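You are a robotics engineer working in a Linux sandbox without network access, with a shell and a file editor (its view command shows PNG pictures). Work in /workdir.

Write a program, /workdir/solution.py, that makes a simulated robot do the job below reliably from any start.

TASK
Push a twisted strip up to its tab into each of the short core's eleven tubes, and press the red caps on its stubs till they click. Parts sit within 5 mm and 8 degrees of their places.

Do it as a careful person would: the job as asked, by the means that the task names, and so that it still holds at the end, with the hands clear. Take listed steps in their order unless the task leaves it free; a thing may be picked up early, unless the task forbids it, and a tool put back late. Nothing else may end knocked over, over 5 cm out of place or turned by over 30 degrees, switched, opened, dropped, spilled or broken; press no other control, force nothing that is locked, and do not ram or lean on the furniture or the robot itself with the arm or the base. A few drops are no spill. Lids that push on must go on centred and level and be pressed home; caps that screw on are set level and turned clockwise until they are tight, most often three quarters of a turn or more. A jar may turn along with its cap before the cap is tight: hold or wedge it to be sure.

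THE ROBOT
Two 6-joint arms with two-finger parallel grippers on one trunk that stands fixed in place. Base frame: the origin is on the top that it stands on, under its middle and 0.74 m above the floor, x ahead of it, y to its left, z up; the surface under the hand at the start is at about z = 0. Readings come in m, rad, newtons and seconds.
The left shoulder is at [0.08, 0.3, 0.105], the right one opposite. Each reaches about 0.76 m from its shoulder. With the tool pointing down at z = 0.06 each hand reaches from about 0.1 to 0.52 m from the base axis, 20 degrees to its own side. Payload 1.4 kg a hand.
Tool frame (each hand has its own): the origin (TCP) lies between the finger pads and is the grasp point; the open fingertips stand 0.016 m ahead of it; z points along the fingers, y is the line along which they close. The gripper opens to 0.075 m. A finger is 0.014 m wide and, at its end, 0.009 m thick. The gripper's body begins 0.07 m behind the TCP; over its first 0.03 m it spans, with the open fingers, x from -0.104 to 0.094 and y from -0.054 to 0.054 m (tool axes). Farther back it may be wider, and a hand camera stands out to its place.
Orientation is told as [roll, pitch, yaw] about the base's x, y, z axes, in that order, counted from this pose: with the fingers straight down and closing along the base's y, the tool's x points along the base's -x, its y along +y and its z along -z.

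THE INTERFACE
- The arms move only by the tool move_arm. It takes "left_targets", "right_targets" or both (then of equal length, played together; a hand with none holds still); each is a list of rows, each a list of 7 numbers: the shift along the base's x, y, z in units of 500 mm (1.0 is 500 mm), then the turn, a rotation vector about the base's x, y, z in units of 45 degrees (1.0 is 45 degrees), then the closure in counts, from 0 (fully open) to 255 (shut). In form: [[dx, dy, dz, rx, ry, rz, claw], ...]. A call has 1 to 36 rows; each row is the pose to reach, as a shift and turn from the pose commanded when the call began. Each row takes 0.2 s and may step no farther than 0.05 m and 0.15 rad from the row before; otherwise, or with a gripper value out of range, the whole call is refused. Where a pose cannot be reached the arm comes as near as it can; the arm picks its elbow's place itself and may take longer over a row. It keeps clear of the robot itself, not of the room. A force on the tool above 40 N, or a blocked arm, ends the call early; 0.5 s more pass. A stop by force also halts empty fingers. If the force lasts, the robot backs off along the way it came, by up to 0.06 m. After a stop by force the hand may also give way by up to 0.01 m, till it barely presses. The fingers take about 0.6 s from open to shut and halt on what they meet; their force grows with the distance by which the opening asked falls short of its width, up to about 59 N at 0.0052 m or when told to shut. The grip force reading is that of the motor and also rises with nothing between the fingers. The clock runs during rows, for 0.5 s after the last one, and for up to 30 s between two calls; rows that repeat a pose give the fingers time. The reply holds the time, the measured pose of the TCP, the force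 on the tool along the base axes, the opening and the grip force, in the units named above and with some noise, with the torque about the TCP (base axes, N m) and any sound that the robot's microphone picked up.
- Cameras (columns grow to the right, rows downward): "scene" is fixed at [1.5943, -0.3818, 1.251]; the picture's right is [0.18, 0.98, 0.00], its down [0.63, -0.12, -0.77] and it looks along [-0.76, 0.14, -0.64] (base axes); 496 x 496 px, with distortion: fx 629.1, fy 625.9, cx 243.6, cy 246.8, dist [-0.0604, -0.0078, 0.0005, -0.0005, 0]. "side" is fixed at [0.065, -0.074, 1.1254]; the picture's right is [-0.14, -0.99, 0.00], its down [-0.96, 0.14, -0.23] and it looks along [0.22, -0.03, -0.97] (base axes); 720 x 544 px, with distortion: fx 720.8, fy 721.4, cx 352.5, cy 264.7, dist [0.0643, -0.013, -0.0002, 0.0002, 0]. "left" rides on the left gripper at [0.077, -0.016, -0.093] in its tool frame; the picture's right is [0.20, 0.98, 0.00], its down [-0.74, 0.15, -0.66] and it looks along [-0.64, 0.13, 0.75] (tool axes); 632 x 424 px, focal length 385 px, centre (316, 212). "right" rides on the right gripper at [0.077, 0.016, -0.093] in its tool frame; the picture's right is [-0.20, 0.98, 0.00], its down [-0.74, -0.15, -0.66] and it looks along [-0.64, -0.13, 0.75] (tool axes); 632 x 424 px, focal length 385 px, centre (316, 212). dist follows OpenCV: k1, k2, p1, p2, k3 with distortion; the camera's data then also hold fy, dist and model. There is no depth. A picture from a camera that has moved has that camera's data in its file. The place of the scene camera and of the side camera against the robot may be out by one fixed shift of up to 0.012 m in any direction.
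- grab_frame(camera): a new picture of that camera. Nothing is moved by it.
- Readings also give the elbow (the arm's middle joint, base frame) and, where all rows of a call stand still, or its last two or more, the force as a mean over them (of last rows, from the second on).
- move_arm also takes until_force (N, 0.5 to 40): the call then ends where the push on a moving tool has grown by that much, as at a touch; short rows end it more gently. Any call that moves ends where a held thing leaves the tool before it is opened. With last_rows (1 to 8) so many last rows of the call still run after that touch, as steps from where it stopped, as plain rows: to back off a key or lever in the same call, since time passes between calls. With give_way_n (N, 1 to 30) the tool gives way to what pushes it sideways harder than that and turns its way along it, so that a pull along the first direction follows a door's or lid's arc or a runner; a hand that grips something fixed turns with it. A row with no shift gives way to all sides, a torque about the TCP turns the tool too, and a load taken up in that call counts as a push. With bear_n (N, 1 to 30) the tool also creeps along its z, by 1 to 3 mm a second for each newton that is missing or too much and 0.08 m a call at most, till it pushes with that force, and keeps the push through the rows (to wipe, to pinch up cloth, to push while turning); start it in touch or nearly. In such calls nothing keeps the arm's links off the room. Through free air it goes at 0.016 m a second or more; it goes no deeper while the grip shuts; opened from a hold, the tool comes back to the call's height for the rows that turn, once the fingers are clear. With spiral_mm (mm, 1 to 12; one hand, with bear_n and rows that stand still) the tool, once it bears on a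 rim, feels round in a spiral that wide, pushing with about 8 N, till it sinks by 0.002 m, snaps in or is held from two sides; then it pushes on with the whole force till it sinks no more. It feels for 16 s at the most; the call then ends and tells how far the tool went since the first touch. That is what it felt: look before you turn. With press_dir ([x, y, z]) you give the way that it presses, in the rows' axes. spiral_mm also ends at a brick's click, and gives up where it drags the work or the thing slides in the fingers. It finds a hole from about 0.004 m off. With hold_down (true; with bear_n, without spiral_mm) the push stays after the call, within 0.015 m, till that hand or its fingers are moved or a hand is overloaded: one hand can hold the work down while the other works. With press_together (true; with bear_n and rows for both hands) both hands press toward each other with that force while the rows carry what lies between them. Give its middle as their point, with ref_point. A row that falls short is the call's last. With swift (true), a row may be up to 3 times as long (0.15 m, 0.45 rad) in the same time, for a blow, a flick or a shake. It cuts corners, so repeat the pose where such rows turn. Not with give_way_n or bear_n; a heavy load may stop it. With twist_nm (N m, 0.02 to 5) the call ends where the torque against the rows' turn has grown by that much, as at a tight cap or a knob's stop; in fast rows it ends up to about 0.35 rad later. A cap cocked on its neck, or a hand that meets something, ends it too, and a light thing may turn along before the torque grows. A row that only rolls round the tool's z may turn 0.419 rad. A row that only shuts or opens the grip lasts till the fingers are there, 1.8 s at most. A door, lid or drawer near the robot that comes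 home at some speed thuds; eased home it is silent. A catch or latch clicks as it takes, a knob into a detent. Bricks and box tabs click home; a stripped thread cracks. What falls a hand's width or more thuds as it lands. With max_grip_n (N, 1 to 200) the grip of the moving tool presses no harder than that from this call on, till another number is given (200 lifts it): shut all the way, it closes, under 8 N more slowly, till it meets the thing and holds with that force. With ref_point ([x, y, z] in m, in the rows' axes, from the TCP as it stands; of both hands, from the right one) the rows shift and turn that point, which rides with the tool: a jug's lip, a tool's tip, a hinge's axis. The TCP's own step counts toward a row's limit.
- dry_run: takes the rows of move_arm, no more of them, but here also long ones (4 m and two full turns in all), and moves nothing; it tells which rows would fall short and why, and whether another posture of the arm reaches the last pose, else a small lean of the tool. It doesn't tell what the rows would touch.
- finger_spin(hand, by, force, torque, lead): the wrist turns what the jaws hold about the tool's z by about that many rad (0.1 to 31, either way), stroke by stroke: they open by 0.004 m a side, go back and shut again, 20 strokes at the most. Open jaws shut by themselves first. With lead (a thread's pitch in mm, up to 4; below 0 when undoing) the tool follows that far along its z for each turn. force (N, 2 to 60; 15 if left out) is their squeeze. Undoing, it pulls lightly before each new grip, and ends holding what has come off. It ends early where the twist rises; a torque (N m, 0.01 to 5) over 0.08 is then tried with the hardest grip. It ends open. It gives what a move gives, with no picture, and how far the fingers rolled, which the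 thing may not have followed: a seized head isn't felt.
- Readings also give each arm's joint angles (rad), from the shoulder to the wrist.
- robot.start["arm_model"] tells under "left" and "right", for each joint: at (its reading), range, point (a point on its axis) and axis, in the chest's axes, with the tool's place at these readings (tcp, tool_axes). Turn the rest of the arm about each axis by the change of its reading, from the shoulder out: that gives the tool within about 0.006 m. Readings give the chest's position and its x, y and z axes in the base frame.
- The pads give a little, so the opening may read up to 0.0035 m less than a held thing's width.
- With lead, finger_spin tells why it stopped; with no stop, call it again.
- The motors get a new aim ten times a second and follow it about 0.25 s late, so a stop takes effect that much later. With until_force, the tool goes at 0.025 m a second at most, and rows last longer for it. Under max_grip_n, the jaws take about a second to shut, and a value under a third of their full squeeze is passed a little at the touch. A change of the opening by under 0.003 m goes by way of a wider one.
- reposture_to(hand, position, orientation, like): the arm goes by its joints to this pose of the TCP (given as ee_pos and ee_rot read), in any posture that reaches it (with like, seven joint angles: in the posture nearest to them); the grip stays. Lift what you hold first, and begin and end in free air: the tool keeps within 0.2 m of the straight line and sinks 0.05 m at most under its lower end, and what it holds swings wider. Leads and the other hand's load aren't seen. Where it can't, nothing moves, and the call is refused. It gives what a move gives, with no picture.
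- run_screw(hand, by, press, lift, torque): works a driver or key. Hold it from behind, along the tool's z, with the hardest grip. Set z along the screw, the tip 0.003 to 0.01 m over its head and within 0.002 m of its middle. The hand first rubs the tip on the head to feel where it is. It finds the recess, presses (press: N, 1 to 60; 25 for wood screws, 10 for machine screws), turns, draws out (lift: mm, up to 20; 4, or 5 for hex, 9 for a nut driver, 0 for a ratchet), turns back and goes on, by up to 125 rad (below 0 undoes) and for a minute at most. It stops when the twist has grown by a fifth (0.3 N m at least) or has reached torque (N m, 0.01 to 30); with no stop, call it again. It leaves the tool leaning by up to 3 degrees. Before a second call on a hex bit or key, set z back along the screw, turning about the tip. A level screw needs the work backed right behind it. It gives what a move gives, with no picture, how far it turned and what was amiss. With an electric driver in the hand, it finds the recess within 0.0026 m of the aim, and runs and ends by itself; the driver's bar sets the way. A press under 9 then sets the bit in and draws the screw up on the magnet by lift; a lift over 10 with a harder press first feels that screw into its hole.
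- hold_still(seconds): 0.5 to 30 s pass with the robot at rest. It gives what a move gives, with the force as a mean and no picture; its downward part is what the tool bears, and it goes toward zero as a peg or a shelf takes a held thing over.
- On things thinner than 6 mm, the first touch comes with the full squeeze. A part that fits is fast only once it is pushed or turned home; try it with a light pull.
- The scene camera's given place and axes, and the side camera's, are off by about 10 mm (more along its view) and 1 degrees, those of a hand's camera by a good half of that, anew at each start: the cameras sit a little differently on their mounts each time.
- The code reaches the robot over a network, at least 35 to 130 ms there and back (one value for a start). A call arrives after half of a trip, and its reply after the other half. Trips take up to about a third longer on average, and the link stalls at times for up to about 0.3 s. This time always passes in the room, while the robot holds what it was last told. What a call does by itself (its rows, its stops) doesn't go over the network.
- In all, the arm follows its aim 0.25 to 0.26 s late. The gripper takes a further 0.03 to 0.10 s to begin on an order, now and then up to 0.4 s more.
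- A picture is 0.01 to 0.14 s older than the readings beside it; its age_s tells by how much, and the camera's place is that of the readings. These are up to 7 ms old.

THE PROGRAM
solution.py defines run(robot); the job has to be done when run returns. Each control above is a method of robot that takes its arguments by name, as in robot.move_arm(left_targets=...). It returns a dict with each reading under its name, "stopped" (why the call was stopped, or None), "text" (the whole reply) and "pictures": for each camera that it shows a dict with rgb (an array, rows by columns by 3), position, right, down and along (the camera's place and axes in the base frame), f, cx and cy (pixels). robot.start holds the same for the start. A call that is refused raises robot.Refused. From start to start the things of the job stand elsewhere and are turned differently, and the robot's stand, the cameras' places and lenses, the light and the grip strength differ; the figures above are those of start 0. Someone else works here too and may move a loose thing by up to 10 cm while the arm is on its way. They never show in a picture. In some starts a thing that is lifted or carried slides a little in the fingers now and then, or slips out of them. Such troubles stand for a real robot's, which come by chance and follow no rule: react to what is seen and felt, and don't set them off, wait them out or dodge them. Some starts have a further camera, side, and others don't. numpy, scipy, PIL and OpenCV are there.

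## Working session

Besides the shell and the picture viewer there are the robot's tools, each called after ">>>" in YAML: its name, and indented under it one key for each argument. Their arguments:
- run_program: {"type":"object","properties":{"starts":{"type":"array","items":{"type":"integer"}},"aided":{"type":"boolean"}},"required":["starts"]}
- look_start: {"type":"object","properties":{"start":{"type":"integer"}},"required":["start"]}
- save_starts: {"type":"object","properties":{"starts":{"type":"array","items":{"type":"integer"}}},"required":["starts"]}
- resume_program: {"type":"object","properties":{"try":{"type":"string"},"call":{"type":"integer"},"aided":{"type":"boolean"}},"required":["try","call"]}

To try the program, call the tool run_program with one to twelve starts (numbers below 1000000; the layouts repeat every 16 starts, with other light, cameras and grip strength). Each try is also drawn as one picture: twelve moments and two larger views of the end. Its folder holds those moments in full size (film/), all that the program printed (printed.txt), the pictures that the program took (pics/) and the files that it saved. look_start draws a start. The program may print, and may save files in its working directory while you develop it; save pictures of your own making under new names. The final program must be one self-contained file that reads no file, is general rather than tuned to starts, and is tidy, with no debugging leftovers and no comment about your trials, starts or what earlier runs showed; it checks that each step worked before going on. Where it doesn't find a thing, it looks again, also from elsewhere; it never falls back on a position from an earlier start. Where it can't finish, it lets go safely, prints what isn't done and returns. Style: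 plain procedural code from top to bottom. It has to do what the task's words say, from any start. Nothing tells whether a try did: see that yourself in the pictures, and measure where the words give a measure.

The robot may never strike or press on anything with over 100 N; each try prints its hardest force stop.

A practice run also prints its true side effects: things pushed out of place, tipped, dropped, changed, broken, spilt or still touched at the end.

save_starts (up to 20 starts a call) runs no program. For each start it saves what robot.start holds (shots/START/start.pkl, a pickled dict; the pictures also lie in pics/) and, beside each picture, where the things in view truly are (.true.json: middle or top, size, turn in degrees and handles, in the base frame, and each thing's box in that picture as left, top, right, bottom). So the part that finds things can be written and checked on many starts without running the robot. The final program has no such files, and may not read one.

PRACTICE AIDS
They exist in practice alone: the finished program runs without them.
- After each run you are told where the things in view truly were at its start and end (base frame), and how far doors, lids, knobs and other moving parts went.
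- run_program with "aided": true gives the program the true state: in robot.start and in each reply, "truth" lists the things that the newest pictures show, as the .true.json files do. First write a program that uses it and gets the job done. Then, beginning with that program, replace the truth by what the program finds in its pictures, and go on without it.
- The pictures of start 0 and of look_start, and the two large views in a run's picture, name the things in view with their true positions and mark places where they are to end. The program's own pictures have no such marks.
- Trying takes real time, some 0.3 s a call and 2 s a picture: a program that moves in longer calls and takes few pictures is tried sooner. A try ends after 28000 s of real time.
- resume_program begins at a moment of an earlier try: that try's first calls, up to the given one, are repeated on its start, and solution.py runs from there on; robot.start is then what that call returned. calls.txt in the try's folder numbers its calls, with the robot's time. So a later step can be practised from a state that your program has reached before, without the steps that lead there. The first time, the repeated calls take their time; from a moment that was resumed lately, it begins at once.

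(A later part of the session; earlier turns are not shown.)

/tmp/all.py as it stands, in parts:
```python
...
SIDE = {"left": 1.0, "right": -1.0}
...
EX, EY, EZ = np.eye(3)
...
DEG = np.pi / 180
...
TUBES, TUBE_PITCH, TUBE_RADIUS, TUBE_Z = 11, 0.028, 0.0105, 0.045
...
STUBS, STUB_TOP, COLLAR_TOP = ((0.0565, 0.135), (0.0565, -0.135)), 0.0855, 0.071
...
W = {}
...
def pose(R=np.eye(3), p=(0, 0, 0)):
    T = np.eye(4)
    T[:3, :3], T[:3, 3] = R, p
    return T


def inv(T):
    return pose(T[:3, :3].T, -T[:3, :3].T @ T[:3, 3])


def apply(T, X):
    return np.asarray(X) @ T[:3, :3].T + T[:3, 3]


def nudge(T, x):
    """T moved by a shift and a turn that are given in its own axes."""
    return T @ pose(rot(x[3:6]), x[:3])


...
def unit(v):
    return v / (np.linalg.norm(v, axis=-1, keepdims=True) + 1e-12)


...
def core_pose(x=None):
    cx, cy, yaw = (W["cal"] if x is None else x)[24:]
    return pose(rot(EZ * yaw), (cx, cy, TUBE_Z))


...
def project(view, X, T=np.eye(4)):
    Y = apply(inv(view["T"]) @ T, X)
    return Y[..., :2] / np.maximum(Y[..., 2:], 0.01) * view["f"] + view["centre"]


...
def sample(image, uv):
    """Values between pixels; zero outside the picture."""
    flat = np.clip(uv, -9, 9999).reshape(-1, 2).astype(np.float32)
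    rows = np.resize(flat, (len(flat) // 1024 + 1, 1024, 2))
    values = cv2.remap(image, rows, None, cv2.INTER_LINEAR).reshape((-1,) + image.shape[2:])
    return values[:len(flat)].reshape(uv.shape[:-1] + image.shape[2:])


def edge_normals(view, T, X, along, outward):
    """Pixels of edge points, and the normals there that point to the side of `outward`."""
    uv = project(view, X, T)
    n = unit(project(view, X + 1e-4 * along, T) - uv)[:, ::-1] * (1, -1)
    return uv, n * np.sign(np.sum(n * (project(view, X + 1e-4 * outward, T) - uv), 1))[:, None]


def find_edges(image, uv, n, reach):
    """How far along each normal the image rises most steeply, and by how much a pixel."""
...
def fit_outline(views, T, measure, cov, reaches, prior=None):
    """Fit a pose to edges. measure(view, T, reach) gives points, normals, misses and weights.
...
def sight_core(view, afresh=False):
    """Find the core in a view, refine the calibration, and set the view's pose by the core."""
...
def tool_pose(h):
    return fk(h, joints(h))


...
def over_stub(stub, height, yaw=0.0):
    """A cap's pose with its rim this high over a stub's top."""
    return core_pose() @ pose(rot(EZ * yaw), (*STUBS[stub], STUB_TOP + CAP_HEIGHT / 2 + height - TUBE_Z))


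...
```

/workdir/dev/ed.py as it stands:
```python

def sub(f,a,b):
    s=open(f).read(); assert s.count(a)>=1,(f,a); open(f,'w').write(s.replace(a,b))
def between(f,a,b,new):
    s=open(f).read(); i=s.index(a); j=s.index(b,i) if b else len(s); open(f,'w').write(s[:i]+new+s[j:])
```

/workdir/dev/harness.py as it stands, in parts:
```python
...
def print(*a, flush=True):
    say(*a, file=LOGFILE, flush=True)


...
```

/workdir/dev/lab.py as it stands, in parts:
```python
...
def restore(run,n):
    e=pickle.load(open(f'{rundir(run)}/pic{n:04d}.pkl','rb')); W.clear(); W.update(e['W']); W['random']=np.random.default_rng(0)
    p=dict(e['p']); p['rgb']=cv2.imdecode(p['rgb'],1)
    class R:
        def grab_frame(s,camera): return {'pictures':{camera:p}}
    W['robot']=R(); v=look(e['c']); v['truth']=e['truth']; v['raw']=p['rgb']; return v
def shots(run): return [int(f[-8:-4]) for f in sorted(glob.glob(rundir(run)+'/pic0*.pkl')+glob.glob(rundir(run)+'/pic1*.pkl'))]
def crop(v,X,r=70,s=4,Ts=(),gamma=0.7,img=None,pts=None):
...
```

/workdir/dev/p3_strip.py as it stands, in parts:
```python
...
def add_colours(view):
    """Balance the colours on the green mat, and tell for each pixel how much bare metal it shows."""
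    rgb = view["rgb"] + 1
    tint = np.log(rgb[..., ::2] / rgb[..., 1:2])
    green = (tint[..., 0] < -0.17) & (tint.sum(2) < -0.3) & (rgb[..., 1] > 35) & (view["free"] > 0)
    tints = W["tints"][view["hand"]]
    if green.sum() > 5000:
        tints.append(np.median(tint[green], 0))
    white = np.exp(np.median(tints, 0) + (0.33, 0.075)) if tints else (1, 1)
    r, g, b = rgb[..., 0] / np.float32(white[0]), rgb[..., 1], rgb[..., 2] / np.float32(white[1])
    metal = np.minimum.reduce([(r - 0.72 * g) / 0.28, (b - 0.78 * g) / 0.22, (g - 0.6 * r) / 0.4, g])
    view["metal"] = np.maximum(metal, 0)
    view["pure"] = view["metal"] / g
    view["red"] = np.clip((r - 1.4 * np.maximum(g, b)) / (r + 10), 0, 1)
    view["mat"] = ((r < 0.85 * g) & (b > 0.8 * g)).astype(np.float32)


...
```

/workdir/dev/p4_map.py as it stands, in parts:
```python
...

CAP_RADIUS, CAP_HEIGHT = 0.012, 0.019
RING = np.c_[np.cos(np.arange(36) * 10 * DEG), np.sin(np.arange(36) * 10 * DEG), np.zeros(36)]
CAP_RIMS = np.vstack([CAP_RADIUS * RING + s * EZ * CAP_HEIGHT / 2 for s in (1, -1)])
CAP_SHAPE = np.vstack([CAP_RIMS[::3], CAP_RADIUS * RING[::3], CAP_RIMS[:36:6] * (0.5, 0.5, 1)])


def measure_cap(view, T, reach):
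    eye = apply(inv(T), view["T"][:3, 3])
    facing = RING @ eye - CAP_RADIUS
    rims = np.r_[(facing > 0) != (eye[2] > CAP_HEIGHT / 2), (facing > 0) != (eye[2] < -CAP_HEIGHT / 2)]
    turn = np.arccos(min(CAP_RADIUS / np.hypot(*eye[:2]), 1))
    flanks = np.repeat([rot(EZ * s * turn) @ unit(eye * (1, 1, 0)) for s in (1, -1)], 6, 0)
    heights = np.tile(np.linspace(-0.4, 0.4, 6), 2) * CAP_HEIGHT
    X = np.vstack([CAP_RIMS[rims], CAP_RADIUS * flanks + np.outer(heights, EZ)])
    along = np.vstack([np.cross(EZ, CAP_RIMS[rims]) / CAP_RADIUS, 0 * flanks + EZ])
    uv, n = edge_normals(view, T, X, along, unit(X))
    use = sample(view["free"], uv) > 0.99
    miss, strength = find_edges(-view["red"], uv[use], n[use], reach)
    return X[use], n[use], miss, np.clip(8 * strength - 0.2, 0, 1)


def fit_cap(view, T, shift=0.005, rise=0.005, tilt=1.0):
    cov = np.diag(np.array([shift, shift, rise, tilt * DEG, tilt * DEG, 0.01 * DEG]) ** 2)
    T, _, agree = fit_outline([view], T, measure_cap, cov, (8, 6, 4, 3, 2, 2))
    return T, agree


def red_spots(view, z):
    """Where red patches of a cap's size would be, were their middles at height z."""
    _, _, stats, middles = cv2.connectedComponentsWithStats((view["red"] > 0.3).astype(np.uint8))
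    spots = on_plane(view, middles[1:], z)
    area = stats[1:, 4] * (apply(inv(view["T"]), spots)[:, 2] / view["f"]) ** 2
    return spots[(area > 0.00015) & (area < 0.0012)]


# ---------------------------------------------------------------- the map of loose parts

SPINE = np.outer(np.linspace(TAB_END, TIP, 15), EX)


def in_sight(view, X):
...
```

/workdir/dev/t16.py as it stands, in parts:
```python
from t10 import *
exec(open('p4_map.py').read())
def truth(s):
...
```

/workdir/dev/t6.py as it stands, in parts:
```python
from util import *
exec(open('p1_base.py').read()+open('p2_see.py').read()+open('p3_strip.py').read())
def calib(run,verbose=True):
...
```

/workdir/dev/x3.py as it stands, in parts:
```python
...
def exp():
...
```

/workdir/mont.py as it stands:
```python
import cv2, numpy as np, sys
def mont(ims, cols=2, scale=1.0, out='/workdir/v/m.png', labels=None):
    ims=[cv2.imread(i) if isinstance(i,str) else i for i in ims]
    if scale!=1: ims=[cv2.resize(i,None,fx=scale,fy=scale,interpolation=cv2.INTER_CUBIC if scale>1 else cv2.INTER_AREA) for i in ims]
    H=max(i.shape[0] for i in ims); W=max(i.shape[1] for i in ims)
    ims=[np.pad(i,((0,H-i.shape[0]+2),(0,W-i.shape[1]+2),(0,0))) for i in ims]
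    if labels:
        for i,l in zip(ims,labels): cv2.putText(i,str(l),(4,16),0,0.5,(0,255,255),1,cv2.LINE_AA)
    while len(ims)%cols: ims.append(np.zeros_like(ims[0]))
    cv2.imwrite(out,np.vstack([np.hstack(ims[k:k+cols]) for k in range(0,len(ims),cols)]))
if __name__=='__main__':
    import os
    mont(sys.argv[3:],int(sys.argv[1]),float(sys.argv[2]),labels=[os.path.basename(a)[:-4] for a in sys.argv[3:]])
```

View /workdir/v/m.png

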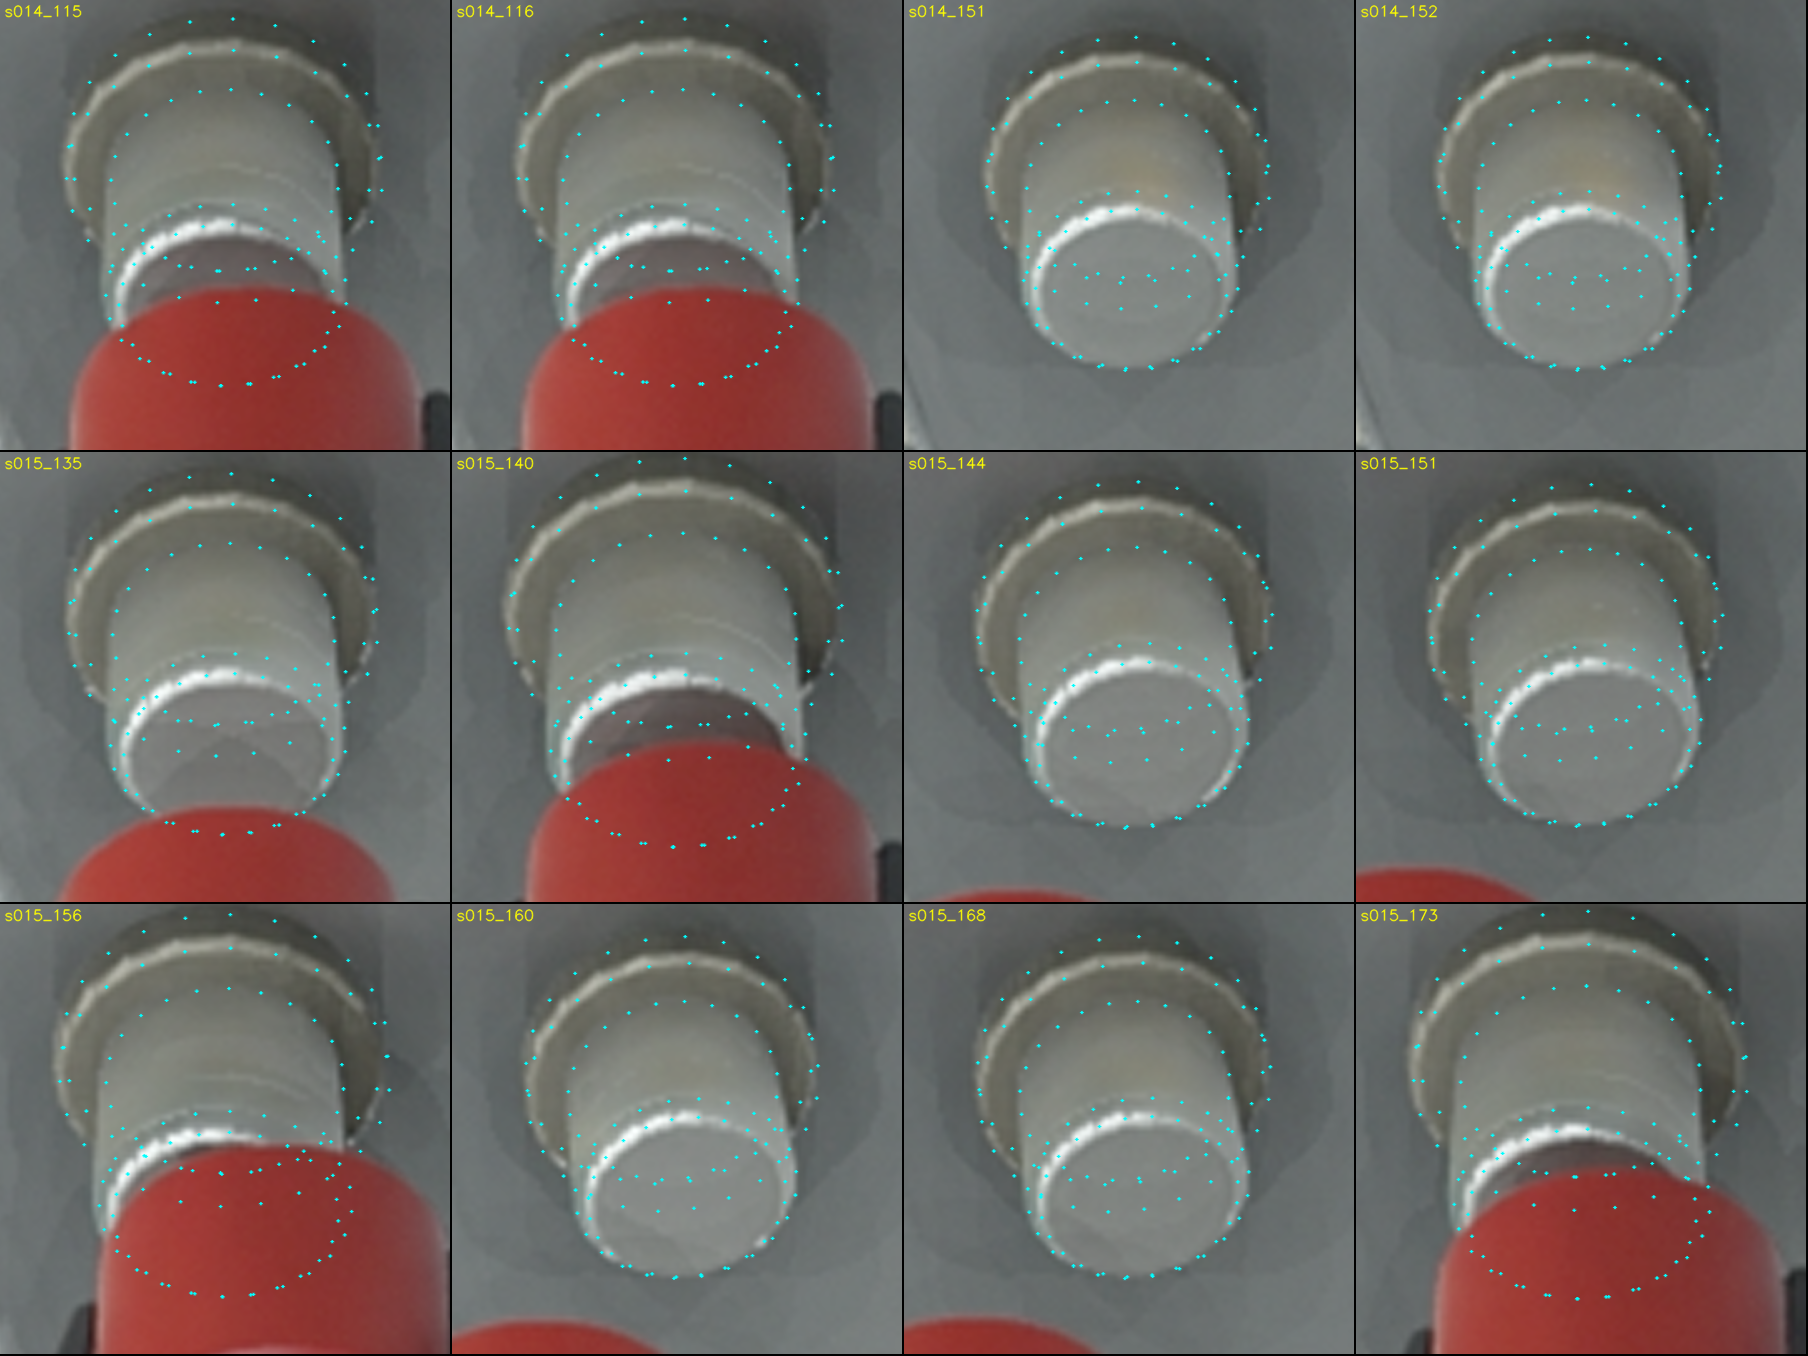

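```bash
cd /workdir/dev; python - <<'E'
from ed import *
between('p4_map.py','CAP_RADIUS, CAP_HEIGHT =','def fit_cap','''CAP_RADIUS, CAP_HEIGHT = 0.012, 0.019
RING = np.c_[np.cos(np.arange(72) * 5 * DEG), np.sin(np.arange(72) * 5 * DEG), np.zeros(72)]
CAP_RIMS = np.vstack([r * RING + z * EZ for r, z in ((0.012, -0.0095), (0.012, 0.0083), (0.0108, 0.0095))])
CAP_SHAPE = np.vstack([r * RING[::6] + z * EZ for r, z in ((0.012, -0.0095), (0.012, 0), (0.012, 0.0095), (0.006, 0.0095))])


def measure_cap(view, T, reach):
    hull = cv2.convexHull(project(view, CAP_RIMS, T).astype(np.float32), returnPoints=False)[:, 0]
    starts, sides = CAP_RIMS[hull], CAP_RIMS[np.roll(hull, 1)] - CAP_RIMS[hull]
    lengths = np.linalg.norm(sides, axis=1)
    way = np.arange(0, lengths.sum(), 0.0015)
    k = np.searchsorted(np.cumsum(lengths), way)
    X = starts[k] + unit(sides[k]) * (way - (np.cumsum(lengths) - lengths)[k])[:, None]
    uv, n = edge_normals(view, T, X, unit(sides[k]), unit(X))
    use = sample(view["free"], uv - 5 * n) > 0.99
    miss, strength = find_edges(-view["redness"], uv[use], n[use], reach)
    return X[use], n[use], miss, np.clip((strength - 2) / 8, 0, 1)


def sight_stub(view, stub):
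    """Set a close view's pose by a stub's chamfers and flanks. Returns how well they stand out."""
    T = core_pose() @ pose(p=(*STUBS[stub], -TUBE_Z))
    eye = unit(apply(inv(T), view["T"][:3, 3]) * (1, 1, 0))
    near, side = RING[RING @ eye > -0.2], np.cross(EZ, eye)
    flanks = [s * 0.0093 * side + z * EZ for s in (1, -1) for z in np.linspace(0.072, 0.083, 12)]
    X = np.vstack([0.0125 * near + 0.0707 * EZ, 0.0083 * near + 0.0852 * EZ, flanks])
    along = np.vstack([np.cross(EZ, near)] * 2 + [np.tile(EZ, (len(flanks), 1))])
    uv, n = edge_normals(view, T, X, along, X)
    clear = view["free"] * (1 - cv2.dilate((view["red"] > 0.1).astype(np.uint8), np.ones((7, 7))))
    shifts = np.array(list(itertools.product(np.arange(-14, 14.1, 0.5), repeat=2)))
    spots = uv + shifts[:, None]
    inner, middle, outer = (sample(view["grey"], spots + s * n) for s in (-2, 0, 2))
    signal = np.where(along[:, 2] > 0, abs(inner - outer) / 2, middle - np.maximum(inner, outer))
    score = np.mean(np.sqrt(np.clip(signal, 0, 16)) * sample(clear, spots), 1)
    best = np.argmax(score * np.exp(-0.5 * np.sum(shifts ** 2, 1) / 15 ** 2))
    depth = apply(inv(view["T"]) @ T, X)[:, 2].mean()
    if score[best] > 1:
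        view["T"] = nudge(view["T"], np.r_[-shifts[best] * depth / view["f"], 0, 0, 0, 0])
    W["dbg"] = shifts[best], np.sort(score[np.linalg.norm(shifts - shifts[best], axis=1) > 4])[-1]  #DBG
    return score[best]


''')
sub('p3_strip.py','''    view["mat"] = ((r < 0.85 * g) & (b > 0.8 * g)).astype(np.float32)
''','''    view["redness"] = r - (g + b) / 2
''')
E
grep -n '"mat"' p*.py
cat > t33.py <<'E'
from lab import *
for run,stub,h,ns in (('014',0,'left',(66,72,76,78,80,82,84,88)),('014',1,'right',(116,122,126,128,130,134,148)),('015',1,'right',shots('015'))):
    for n in ns:
        v=restore(run,n); tool=tool_pose(h); prior=tool@W['held'][h]['grip']
        tr=[x for x in v['truth'] if x['name'][0]=='r' and x['centre'][1]*SIDE[h]>0][0]
        true=(np.array(tr['centre'])-(0.415,-0.005+0.135*SIDE[h],0.095))*1000
        cov=np.diag([0.003,0.0015,0.003,1*DEG,4*DEG,0.01*DEG])**2
        T,info,agree=fit_outline([v],prior,measure_cap,cov,(12,9,7,5,4,3,2,2))
        g=inv(v['T'])@T; out=[(T[:3,3]-over_stub(stub,0)[:3,3])*1000-true]
        s=sight_stub(v,stub); d=W['dbg']; out.append(((v['T']@g)[:3,3]-over_stub(stub,0)[:3,3])*1000-true)
        print(run,n,true.round(),tr['tilt'],'ag %.2f'%agree,'tilt',(np.arcsin(T[:2,2])/DEG).round(1),'kin',out[0].round(1),'stub',out[1].round(1),'%.2f'%s,d[0],'%.2f'%d[1], 'inhand',((inv(tool)@T)[:3,3]*1000).round(1))
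E
python t33.py
```

```text
014 66 [ 0. -1.  8.] 0 ag 0.73 tilt [-1. -0.] kin [ 0.6  0.4 -0.4] stub [ 0.7  0.1 -0.1] 2.27 [ 1.  -0.5] 1.04 inhand [ 1.5 -0.5 13.8]
014 72 [ 0. -1.  4.] 4 ag 0.67 tilt [13.3 -0.1] kin [ 3.8  1.4 -3.3] stub [ 4.   0.3 -3.2] 2.17 [3. 0.] 1.21 inhand [ 0.8  0.5 18. ]
014 76 [0. 0. 6.] 4 ag 0.73 tilt [13.6  0.1] kin [ 3.4  0.6 -3.3] stub [ 3.5  0.  -3.3] 2.12 [1.5 0. ] 1.26 inhand [ 0.8  0.2 17.8]
014 78 [0. 0. 1.] 4 ag 0.55 tilt [12.9  0.1] kin [ 3.6  1.3 -3. ] stub [ 3.8  0.5 -2.9] 1.55 [2. 0.] 0.96 inhand [ 0.4  0.3 17.9]
014 80 [ 0.  0. -2.] 4 ag 0.60 tilt [12.5  0. ] kin [ 5.   1.  -3.5] stub [ 5.1  0.5 -3.2] 1.40 [ 1.5 -0.5] 0.70 inhand [-0.2  0.4 18.5]
014 82 [ 0.  0. -4.] 4 ag 0.56 tilt [12.5  0.1] kin [ 4.7  1.  -4.3] stub [ 4.8  0.7 -3.9] 1.24 [ 1. -1.] 0.63 inhand [ 0.2  0.3 18.6]
014 84 [ 0.  0. -8.] 4 ag 0.52 tilt [12.3  0.1] kin [ 4.7  1.  -3.5] stub [ 4.8  0.7 -3.1] 1.04 [ 1. -1.] 0.60 inhand [-0.   0.5 18.5]
014 88 [  0.   0. -13.] 4 ag 0.88 tilt [ 2.7 -0.2] kin [ 1.1  0.2 -0.9] stub [ 1.1  0.2 -0.9] 0.94 [ 1. -2.] 0.44 inhand [ 1.3 -0.2 14.3]
014 116 [-1.  2. 13.] 0 ag 1.00 tilt [1.5 0.3] kin [ 0.6 -1.7 -1.5] stub [ 0.7 -0.6 -1.6] 2.62 [-3.   0.5] 1.39 inhand [ 0.7  0.3 10.6]
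014 122 [-2.  2.  7.] 1 ag 0.86 tilt [1.9 0. ] kin [ 0.4 -1.3 -1.4] stub [ 0.6  0.2 -1.5] 1.42 [-4.   0.5] 0.78 inhand [1.  0.8 9.6]
014 126 [-2.  2.  8.] 1 ag 0.88 tilt [2.8 0.1] kin [ 1.1 -2.  -1.2] stub [ 1.1 -0.1 -1.6] 1.51 [-5.   1.5] 0.93 inhand [0.7 0.5 9.5]
014 128 [-3.  2.  4.] 1 ag 0.72 tilt [-0.9 -0.1] kin [-1.8 -1.6  2.9] stub [-1.9  0.1  2.3] 1.19 [-4.5  2. ] 0.64 inhand [3.2 1.2 5.6]
014 130 [-3.  1.  1.] 1 ag 0.74 tilt [2. 0.] kin [ 1.3 -1.8 -1.6] stub [ 1.2 -0.1 -2. ] 1.03 [-4.5  1.5] 0.43 inhand [0.5 0.6 9.9]
014 134 [-3.  1.  1.] 1 ag 0.69 tilt [ 1.7 -0.1] kin [ 0.9 -1.8 -2.9] stub [ 1.5 -0.3 -2.5] 1.02 [-4.5 -1.5] 0.39 inhand [0.6 0.3 9.9]
014 148 [-2.  1.  0.] 2 ag 0.78 tilt [-2.1 -0.4] kin [-4.6 -1.1 -5.4] stub [-4.6 -1.1 -5.4] 0.13 [-3. -5.] 0.26 inhand [3.  1.4 5.6]
015 131 [-1.  2.  5.] 1 ag 0.76 tilt [0.9 0. ] kin [-0.5 -1.8 -0.3] stub [-0.4 -0.1 -0.6] 1.30 [-4.5  1. ] 0.67 inhand [1.2 0.8 8.4]
015 133 [  0.   0. -14.] 1 ag 1.00 tilt [1. 0.] kin [ 0.8 -0.9 -2.4] stub [ 0.8 -0.9 -2.4] 0.14 [-13. -14.] 0.12 inhand [-0.3  0.4 10.7]
015 135 [-1.  0. 20.] 0 ag 1.00 tilt [ 0.3 -0. ] kin [ 0.8 -1.  -2.5] stub [ 1.2 -0.7 -2.2] 3.02 [-1. -1.] 1.29 inhand [ 0.1  0.5 10.4]
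015 140 [5. 1. 6.] 1 ag 1.00 tilt [ 1.9 -0. ] kin [ 0.7 -1.8 -1.7] stub [ 0.8 -0.6 -1.8] 2.56 [-3.5  0.5] 1.24 inhand [ 0.2  0.6 10.4]
015 142 [ 5. -1.  1.] 3 ag 0.89 tilt [ 0.9 -3. ] kin [ 0.4 -2.8 -2.4] stub [ 1.1 -0.  -2.1] 1.69 [-8.5 -0.5] 1.05 inhand [0.1 0.6 9.7]
015 144 [ -2. -11.  30.] 1 ag 0.98 tilt [ 1.2 -0.5] kin [ 1.5 -1.8 -2.1] stub [ 1.8 -0.2 -2. ] 2.93 [-4.  0.] 1.36 inhand [-0.2  0.5 10.6]
015 147 [ 2. -4.  5.] 1 ag 0.92 tilt [1.8 0.2] kin [-0.4 -0.6 -1.6] stub [-0.1 -0.1 -1.4] 2.15 [-1.5 -1. ] 1.27 inhand [0.6 0.4 9.7]
015 149 [ 3. -4.  0.] 3 ag 0.74 tilt [-0.3 -3. ] kin [-0.5 -3.7 -1.3] stub [ 0.3 -0.9 -0.8] 1.62 [-8.5 -1. ] 0.97 inhand [0.6 0.4 8.9]
015 151 [ -5. -14.  30.] 2 ag 1.00 tilt [ 2.  -0.1] kin [ 1.4 -2.6 -2. ] stub [ 1.8 -0.8 -2. ] 3.14 [-4.5  0. ] 1.31 inhand [-0.3  0.3 10.6]
015 156 [2. 3. 5.] 1 ag 0.90 tilt [ 1.4 -0. ] kin [-0.1 -0.1 -1.1] stub [ 0.   0.2 -1.1] 2.12 [-1.  0.] 1.05 inhand [ 0.3  0.5 10.1]
015 158 [2. 1. 1.] 4 ag 0.89 tilt [-0.3 -3.8] kin [ 0.1 -3.3 -2.1] stub [ 1.  -0.1 -1.5] 1.40 [-9.5 -1. ] 0.79 inhand [0.7 0.4 9.4]
015 160 [ -5. -12.  31.] 1 ag 1.00 tilt [ 1.2 -0.5] kin [ 1.1 -2.2 -2.9] stub [ 1.5 -0.6 -2.7] 3.06 [-4.  -0.5] 1.34 inhand [ 0.1  0.4 10.7]
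015 164 [-2. -2.  5.] 1 ag 0.77 tilt [0.8 0.1] kin [-0.8 -1.4 -0.5] stub [-0.4 -0.7 -0.2] 1.57 [-2. -1.] 0.80 inhand [1.  0.5 9. ]
015 166 [-1. -4.  0.] 3 ag 0.79 tilt [-2.8 -3. ] kin [-2.8 -2.5  2.1] stub [-2.1  0.2  2.5] 1.30 [-8.  -0.5] 0.61 inhand [3.2 1.3 4.8]
015 168 [ -5. -14.  30.] 1 ag 1.00 tilt [ 1.6 -0.3] kin [ 1.3 -1.9 -2.1] stub [ 1.6 -0.2 -2.1] 2.97 [-4.5  0. ] 1.28 inhand [-0.   0.4 10.5]
015 173 [4. 2. 5.] 1 ag 1.00 tilt [2.  0.2] kin [ 0.4 -1.9 -1.5] stub [ 0.5 -0.8 -1.7] 2.39 [-3.   0.5] 1.31 inhand [ 0.2  0.4 10.2]
015 175 [4. 0. 1.] 4 ag 0.86 tilt [ 1.1 -3.5] kin [ 1.  -3.7 -2.3] stub [ 1.6 -0.5 -2.1] 1.48 [-9.5  0.5] 1.01 inhand [0.4 0.5 9.6]
015 177 [  0. -12.  30.] 1 ag 0.95 tilt [ 1.2 -0.5] kin [ 1.9 -2.6 -2.1] stub [ 2.2 -0.9 -2.2] 2.86 [-4.5  0.5] 1.30 inhand [-0.4  0.3 10.9]
015 182 [3. 1. 5.] 1 ag 0.92 tilt [1.6 0.1] kin [ 0.1 -1.8 -1.2] stub [ 0.1 -0.7 -1.5] 2.07 [-3.  1.] 1.27 inhand [0.4 0.3 9.8]
015 184 [  0.   0. -14.] 0 ag 1.00 tilt [1.1 1.1] kin [ 0.3 -0.2 -2.7] stub [ 0.3 -0.2 -2.7] 0.06 [  1.5 -13. ] 0.08 inhand [ 0.1  0.7 11. ]
015 186 [ 0.  1. 20.] 0 ag 1.00 tilt [0.6 1. ] kin [ 0.1 -0.5 -2.3] stub [ 0.6 -0.6 -1.7] 2.85 [ 0. -2.] 1.29 inhand [-0.1  0.5 10.4]
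```

```bash
cd /workdir/dev; cat > t34.py <<'E'
from lab import *
fs=[]
for run,h,n in (('014','left',66),('014','left',76),('014','left',88),('014','right',128),('015','right',135),('015','right',166)):
        v=restore(run,n); tool=tool_pose(h); prior=tool@W['held'][h]['grip']
        cov=np.diag([0.003,0.0015,0.003,1*DEG,4*DEG,0.01*DEG])**2
        T,info,agree=fit_outline([v],prior,measure_cap,cov,(12,9,7,5,4,3,2,2))
        cv2.imwrite(f'/tmp/c{n}.png',np.vstack([crop(v,T[:3,3],r=55,s=4,gamma=0.8,Ts=[(T,measure_cap)]),crop(v,T[:3,3],r=55,s=4,gamma=1,img=v['redness']*2+30)])); fs.append(f'/tmp/c{n}.png')
os.system('python /workdir/mont.py 6 0.7 '+' '.join(fs))
E
python t34.py
```

```text
(no output)
```

View /workdir/v/m.png

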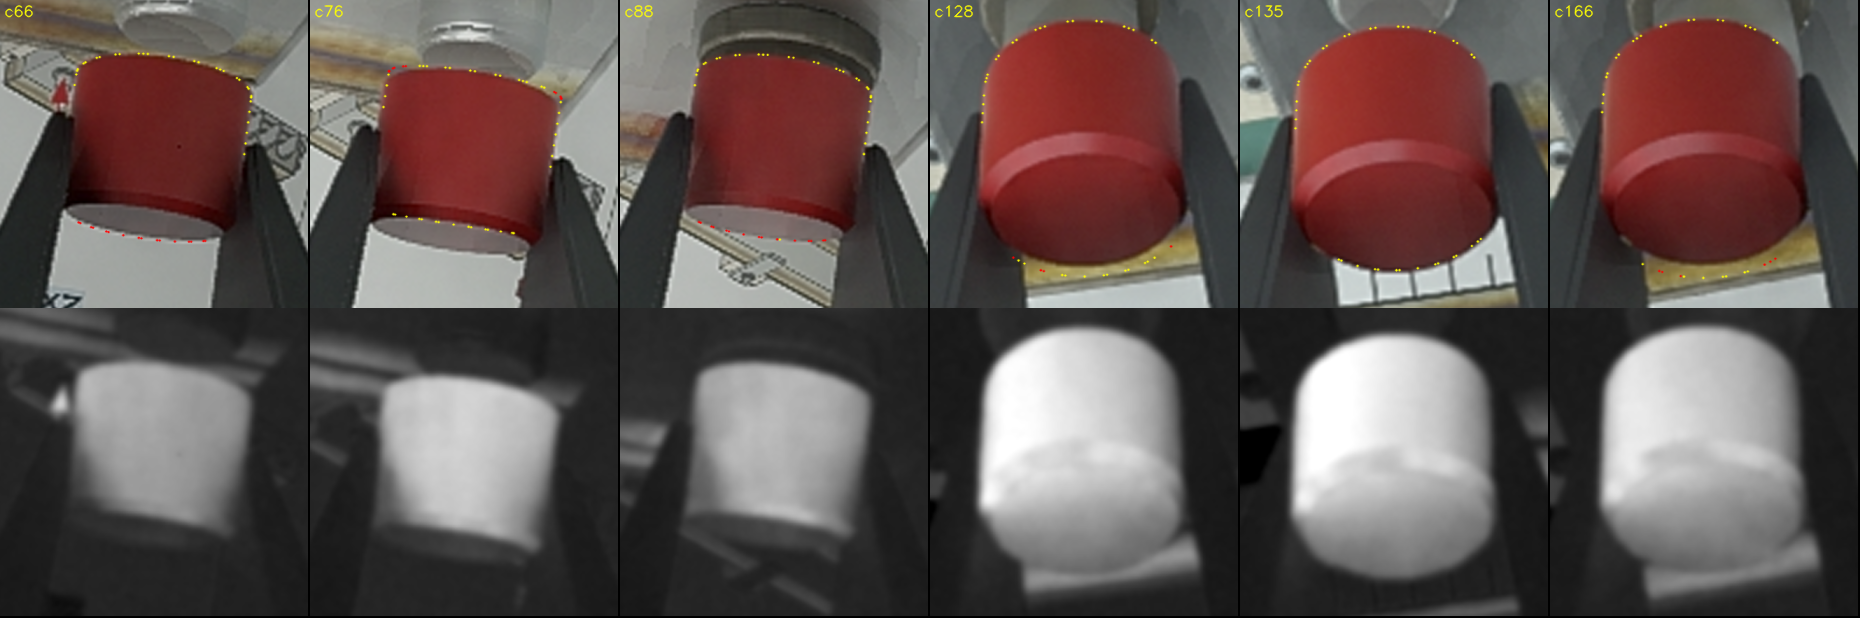

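```bash
cd /workdir/dev; sed -i 's|view\["redness"\] = r - (g + b) / 2|view["redness"] = r - 1.5 * g + 0.5 * b|' p3_strip.py; cat > t33.py <<'E'
from lab import *
cov=np.diag([0.003,0.002,0.003,1*DEG,2.5*DEG,0.01*DEG])**2
for run,stub,h,ns in (('014',0,'left',((66,68),(72,73))),('014',1,'right',((116,118),(122,123)))):
    for n,m in ns:
        o=restore(run,m); so=sight_core(o); Co=core_pose()
        v=restore(run,n); tool=tool_pose(h); prior=tool@W['held'][h]['grip']; o['T']=core_pose()@inv(Co)@o['T']
        tr=[x for x in v['truth'] if x['name'][0]=='r' and x['centre'][1]*SIDE[h]>0][0]
        true=(np.array(tr['centre'])-(0.415,-0.005+0.135*SIDE[h],0.095))*1000
        s=sight_stub(v,stub)
        for vs in ([v],[o],[v,o]):
            T,info,agree=fit_outline(vs,prior,measure_cap,cov,(12,9,7,5,4,3,2,2))
            print(run,n,len(vs),true.round(),tr['tilt'],'ag %.2f'%agree,'tilt',(np.arcsin(T[:2,2])/DEG).round(1),((T[:3,3]-over_stub(stub,0)[:3,3])*1000-true).round(1))
for run,stub,h,ns in (('014',0,'left',(76,78,80,88)),('014',1,'right',(126,128,130)),('015',1,'right',shots('015')[:16])):
    for n in ns:
        v=restore(run,n); tool=tool_pose(h); prior=tool@W['held'][h]['grip']
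        tr=[x for x in v['truth'] if x['name'][0]=='r' and x['centre'][1]*SIDE[h]>0][0]
        true=(np.array(tr['centre'])-(0.415,-0.005+0.135*SIDE[h],0.095))*1000
        s=sight_stub(v,stub)
        T,info,agree=fit_outline([v],prior,measure_cap,cov,(12,9,7,5,4,3,2,2))
        print(run,n,true.round(),tr['tilt'],'ag %.2f'%agree,'tilt',(np.arcsin(T[:2,2])/DEG).round(1),((T[:3,3]-over_stub(stub,0)[:3,3])*1000-true).round(1))
E
python t33.py
```

```text
014 66 1 [ 0. -1.  8.] 0 ag 0.73 tilt [0.6 0.1] [ 0.9  0.1 -0.3]
014 66 1 [ 0. -1.  8.] 0 ag 0.00 tilt [0.1 0.3] [0.4 1.  3.6]
014 66 2 [ 0. -1.  8.] 0 ag 0.78 tilt [0.5 0.1] [ 0.4  0.  -0.1]
014 72 1 [ 0. -1.  4.] 4 ag 0.62 tilt [7.8 0.3] [ 5.9  0.6 -3.2]
014 72 1 [ 0. -1.  4.] 4 ag 0.40 tilt [ 0.1 -0. ] [-0.6  0.7  1. ]
014 72 2 [ 0. -1.  4.] 4 ag 0.75 tilt [10.   0.4] [-0.  -0.2 -1.1]
014 116 1 [-1.  2. 13.] 0 ag 1.00 tilt [1.2 0.3] [ 0.7 -0.6 -1.7]
014 116 1 [-1.  2. 13.] 0 ag 0.90 tilt [0.3 0.2] [ 0.8 -2.  -0.9]
014 116 2 [-1.  2. 13.] 0 ag 1.00 tilt [2.7 0.1] [-0.3 -0.4 -0.6]
014 122 1 [-2.  2.  7.] 1 ag 1.00 tilt [1.1 0. ] [ 0.9  0.1 -1.9]
014 122 1 [-2.  2.  7.] 1 ag 0.95 tilt [0.2 0. ] [ 1.5 -1.9 -1.7]
014 122 2 [-2.  2.  7.] 1 ag 1.00 tilt [ 2.7 -0.2] [-0.3  0.3 -0.6]
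014 76 [0. 0. 6.] 4 ag 0.62 tilt [7.9 0.3] [ 5.7  0.4 -3.4]
014 78 [0. 0. 1.] 4 ag 0.63 tilt [ 5.8 -0.1] [ 4.6  0.7 -2.2]
014 80 [ 0.  0. -2.] 4 ag 0.63 tilt [ 6.4 -0.1] [ 5.9  0.5 -2.7]
014 88 [  0.   0. -13.] 4 ag 0.69 tilt [ 5.5 -0.1] [ 4.9  0.8 -3. ]
014 126 [-2.  2.  8.] 1 ag 1.00 tilt [1.4 0. ] [ 1.4 -0.2 -2.1]
014 128 [-3.  2.  4.] 1 ag 1.00 tilt [ 1.5 -0. ] [ 1.  -0.7 -1.3]
014 130 [-3.  1.  1.] 1 ag 0.98 tilt [1.4 0. ] [ 1.  -0.  -1.8]
015 131 [-1.  2.  5.] 1 ag 1.00 tilt [0.8 0. ] [ 0.8 -0.5 -2.1]
015 133 [  0.   0. -14.] 1 ag 1.00 tilt [-0.5  0. ] [ 0.6 -0.8 -2.1]
015 135 [-1.  0. 20.] 0 ag 1.00 tilt [-0.4 -0. ] [ 1.2 -0.7 -2.2]
015 140 [5. 1. 6.] 1 ag 1.00 tilt [1. 0.] [ 0.9 -0.6 -1.8]
015 142 [ 5. -1.  1.] 3 ag 1.00 tilt [-0.7 -3. ] [ 1.4 -0.2 -2.5]
015 144 [ -2. -11.  30.] 1 ag 1.00 tilt [ 0.8 -0.6] [ 1.7 -0.3 -2. ]
015 147 [ 2. -4.  5.] 1 ag 1.00 tilt [1.1 0.2] [ 0.1 -0.2 -1.6]
015 149 [ 3. -4.  0.] 3 ag 1.00 tilt [ 0. -3.] [ 1.1 -1.  -1.8]
015 151 [ -5. -14.  30.] 2 ag 1.00 tilt [ 1.3 -0.1] [ 1.7 -0.8 -1.9]
015 156 [2. 3. 5.] 1 ag 1.00 tilt [ 0.5 -0. ] [ 0.1  0.2 -1.3]
015 158 [2. 1. 1.] 4 ag 1.00 tilt [-0.7 -3.8] [ 1.5 -0.2 -2. ]
015 160 [ -5. -12.  31.] 1 ag 1.00 tilt [ 0.6 -0.5] [ 1.5 -0.6 -2.7]
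015 164 [-2. -2.  5.] 1 ag 1.00 tilt [1.2 0.1] [ 0.3 -0.8 -1.1]
015 166 [-1. -4.  0.] 3 ag 1.00 tilt [-0.1 -2.8] [ 1.7 -0.5 -2.1]
015 168 [ -5. -14.  30.] 1 ag 1.00 tilt [ 0.9 -0.3] [ 1.6 -0.2 -2.1]
015 173 [4. 2. 5.] 1 ag 1.00 tilt [1.2 0.2] [ 0.6 -0.8 -1.7]
```

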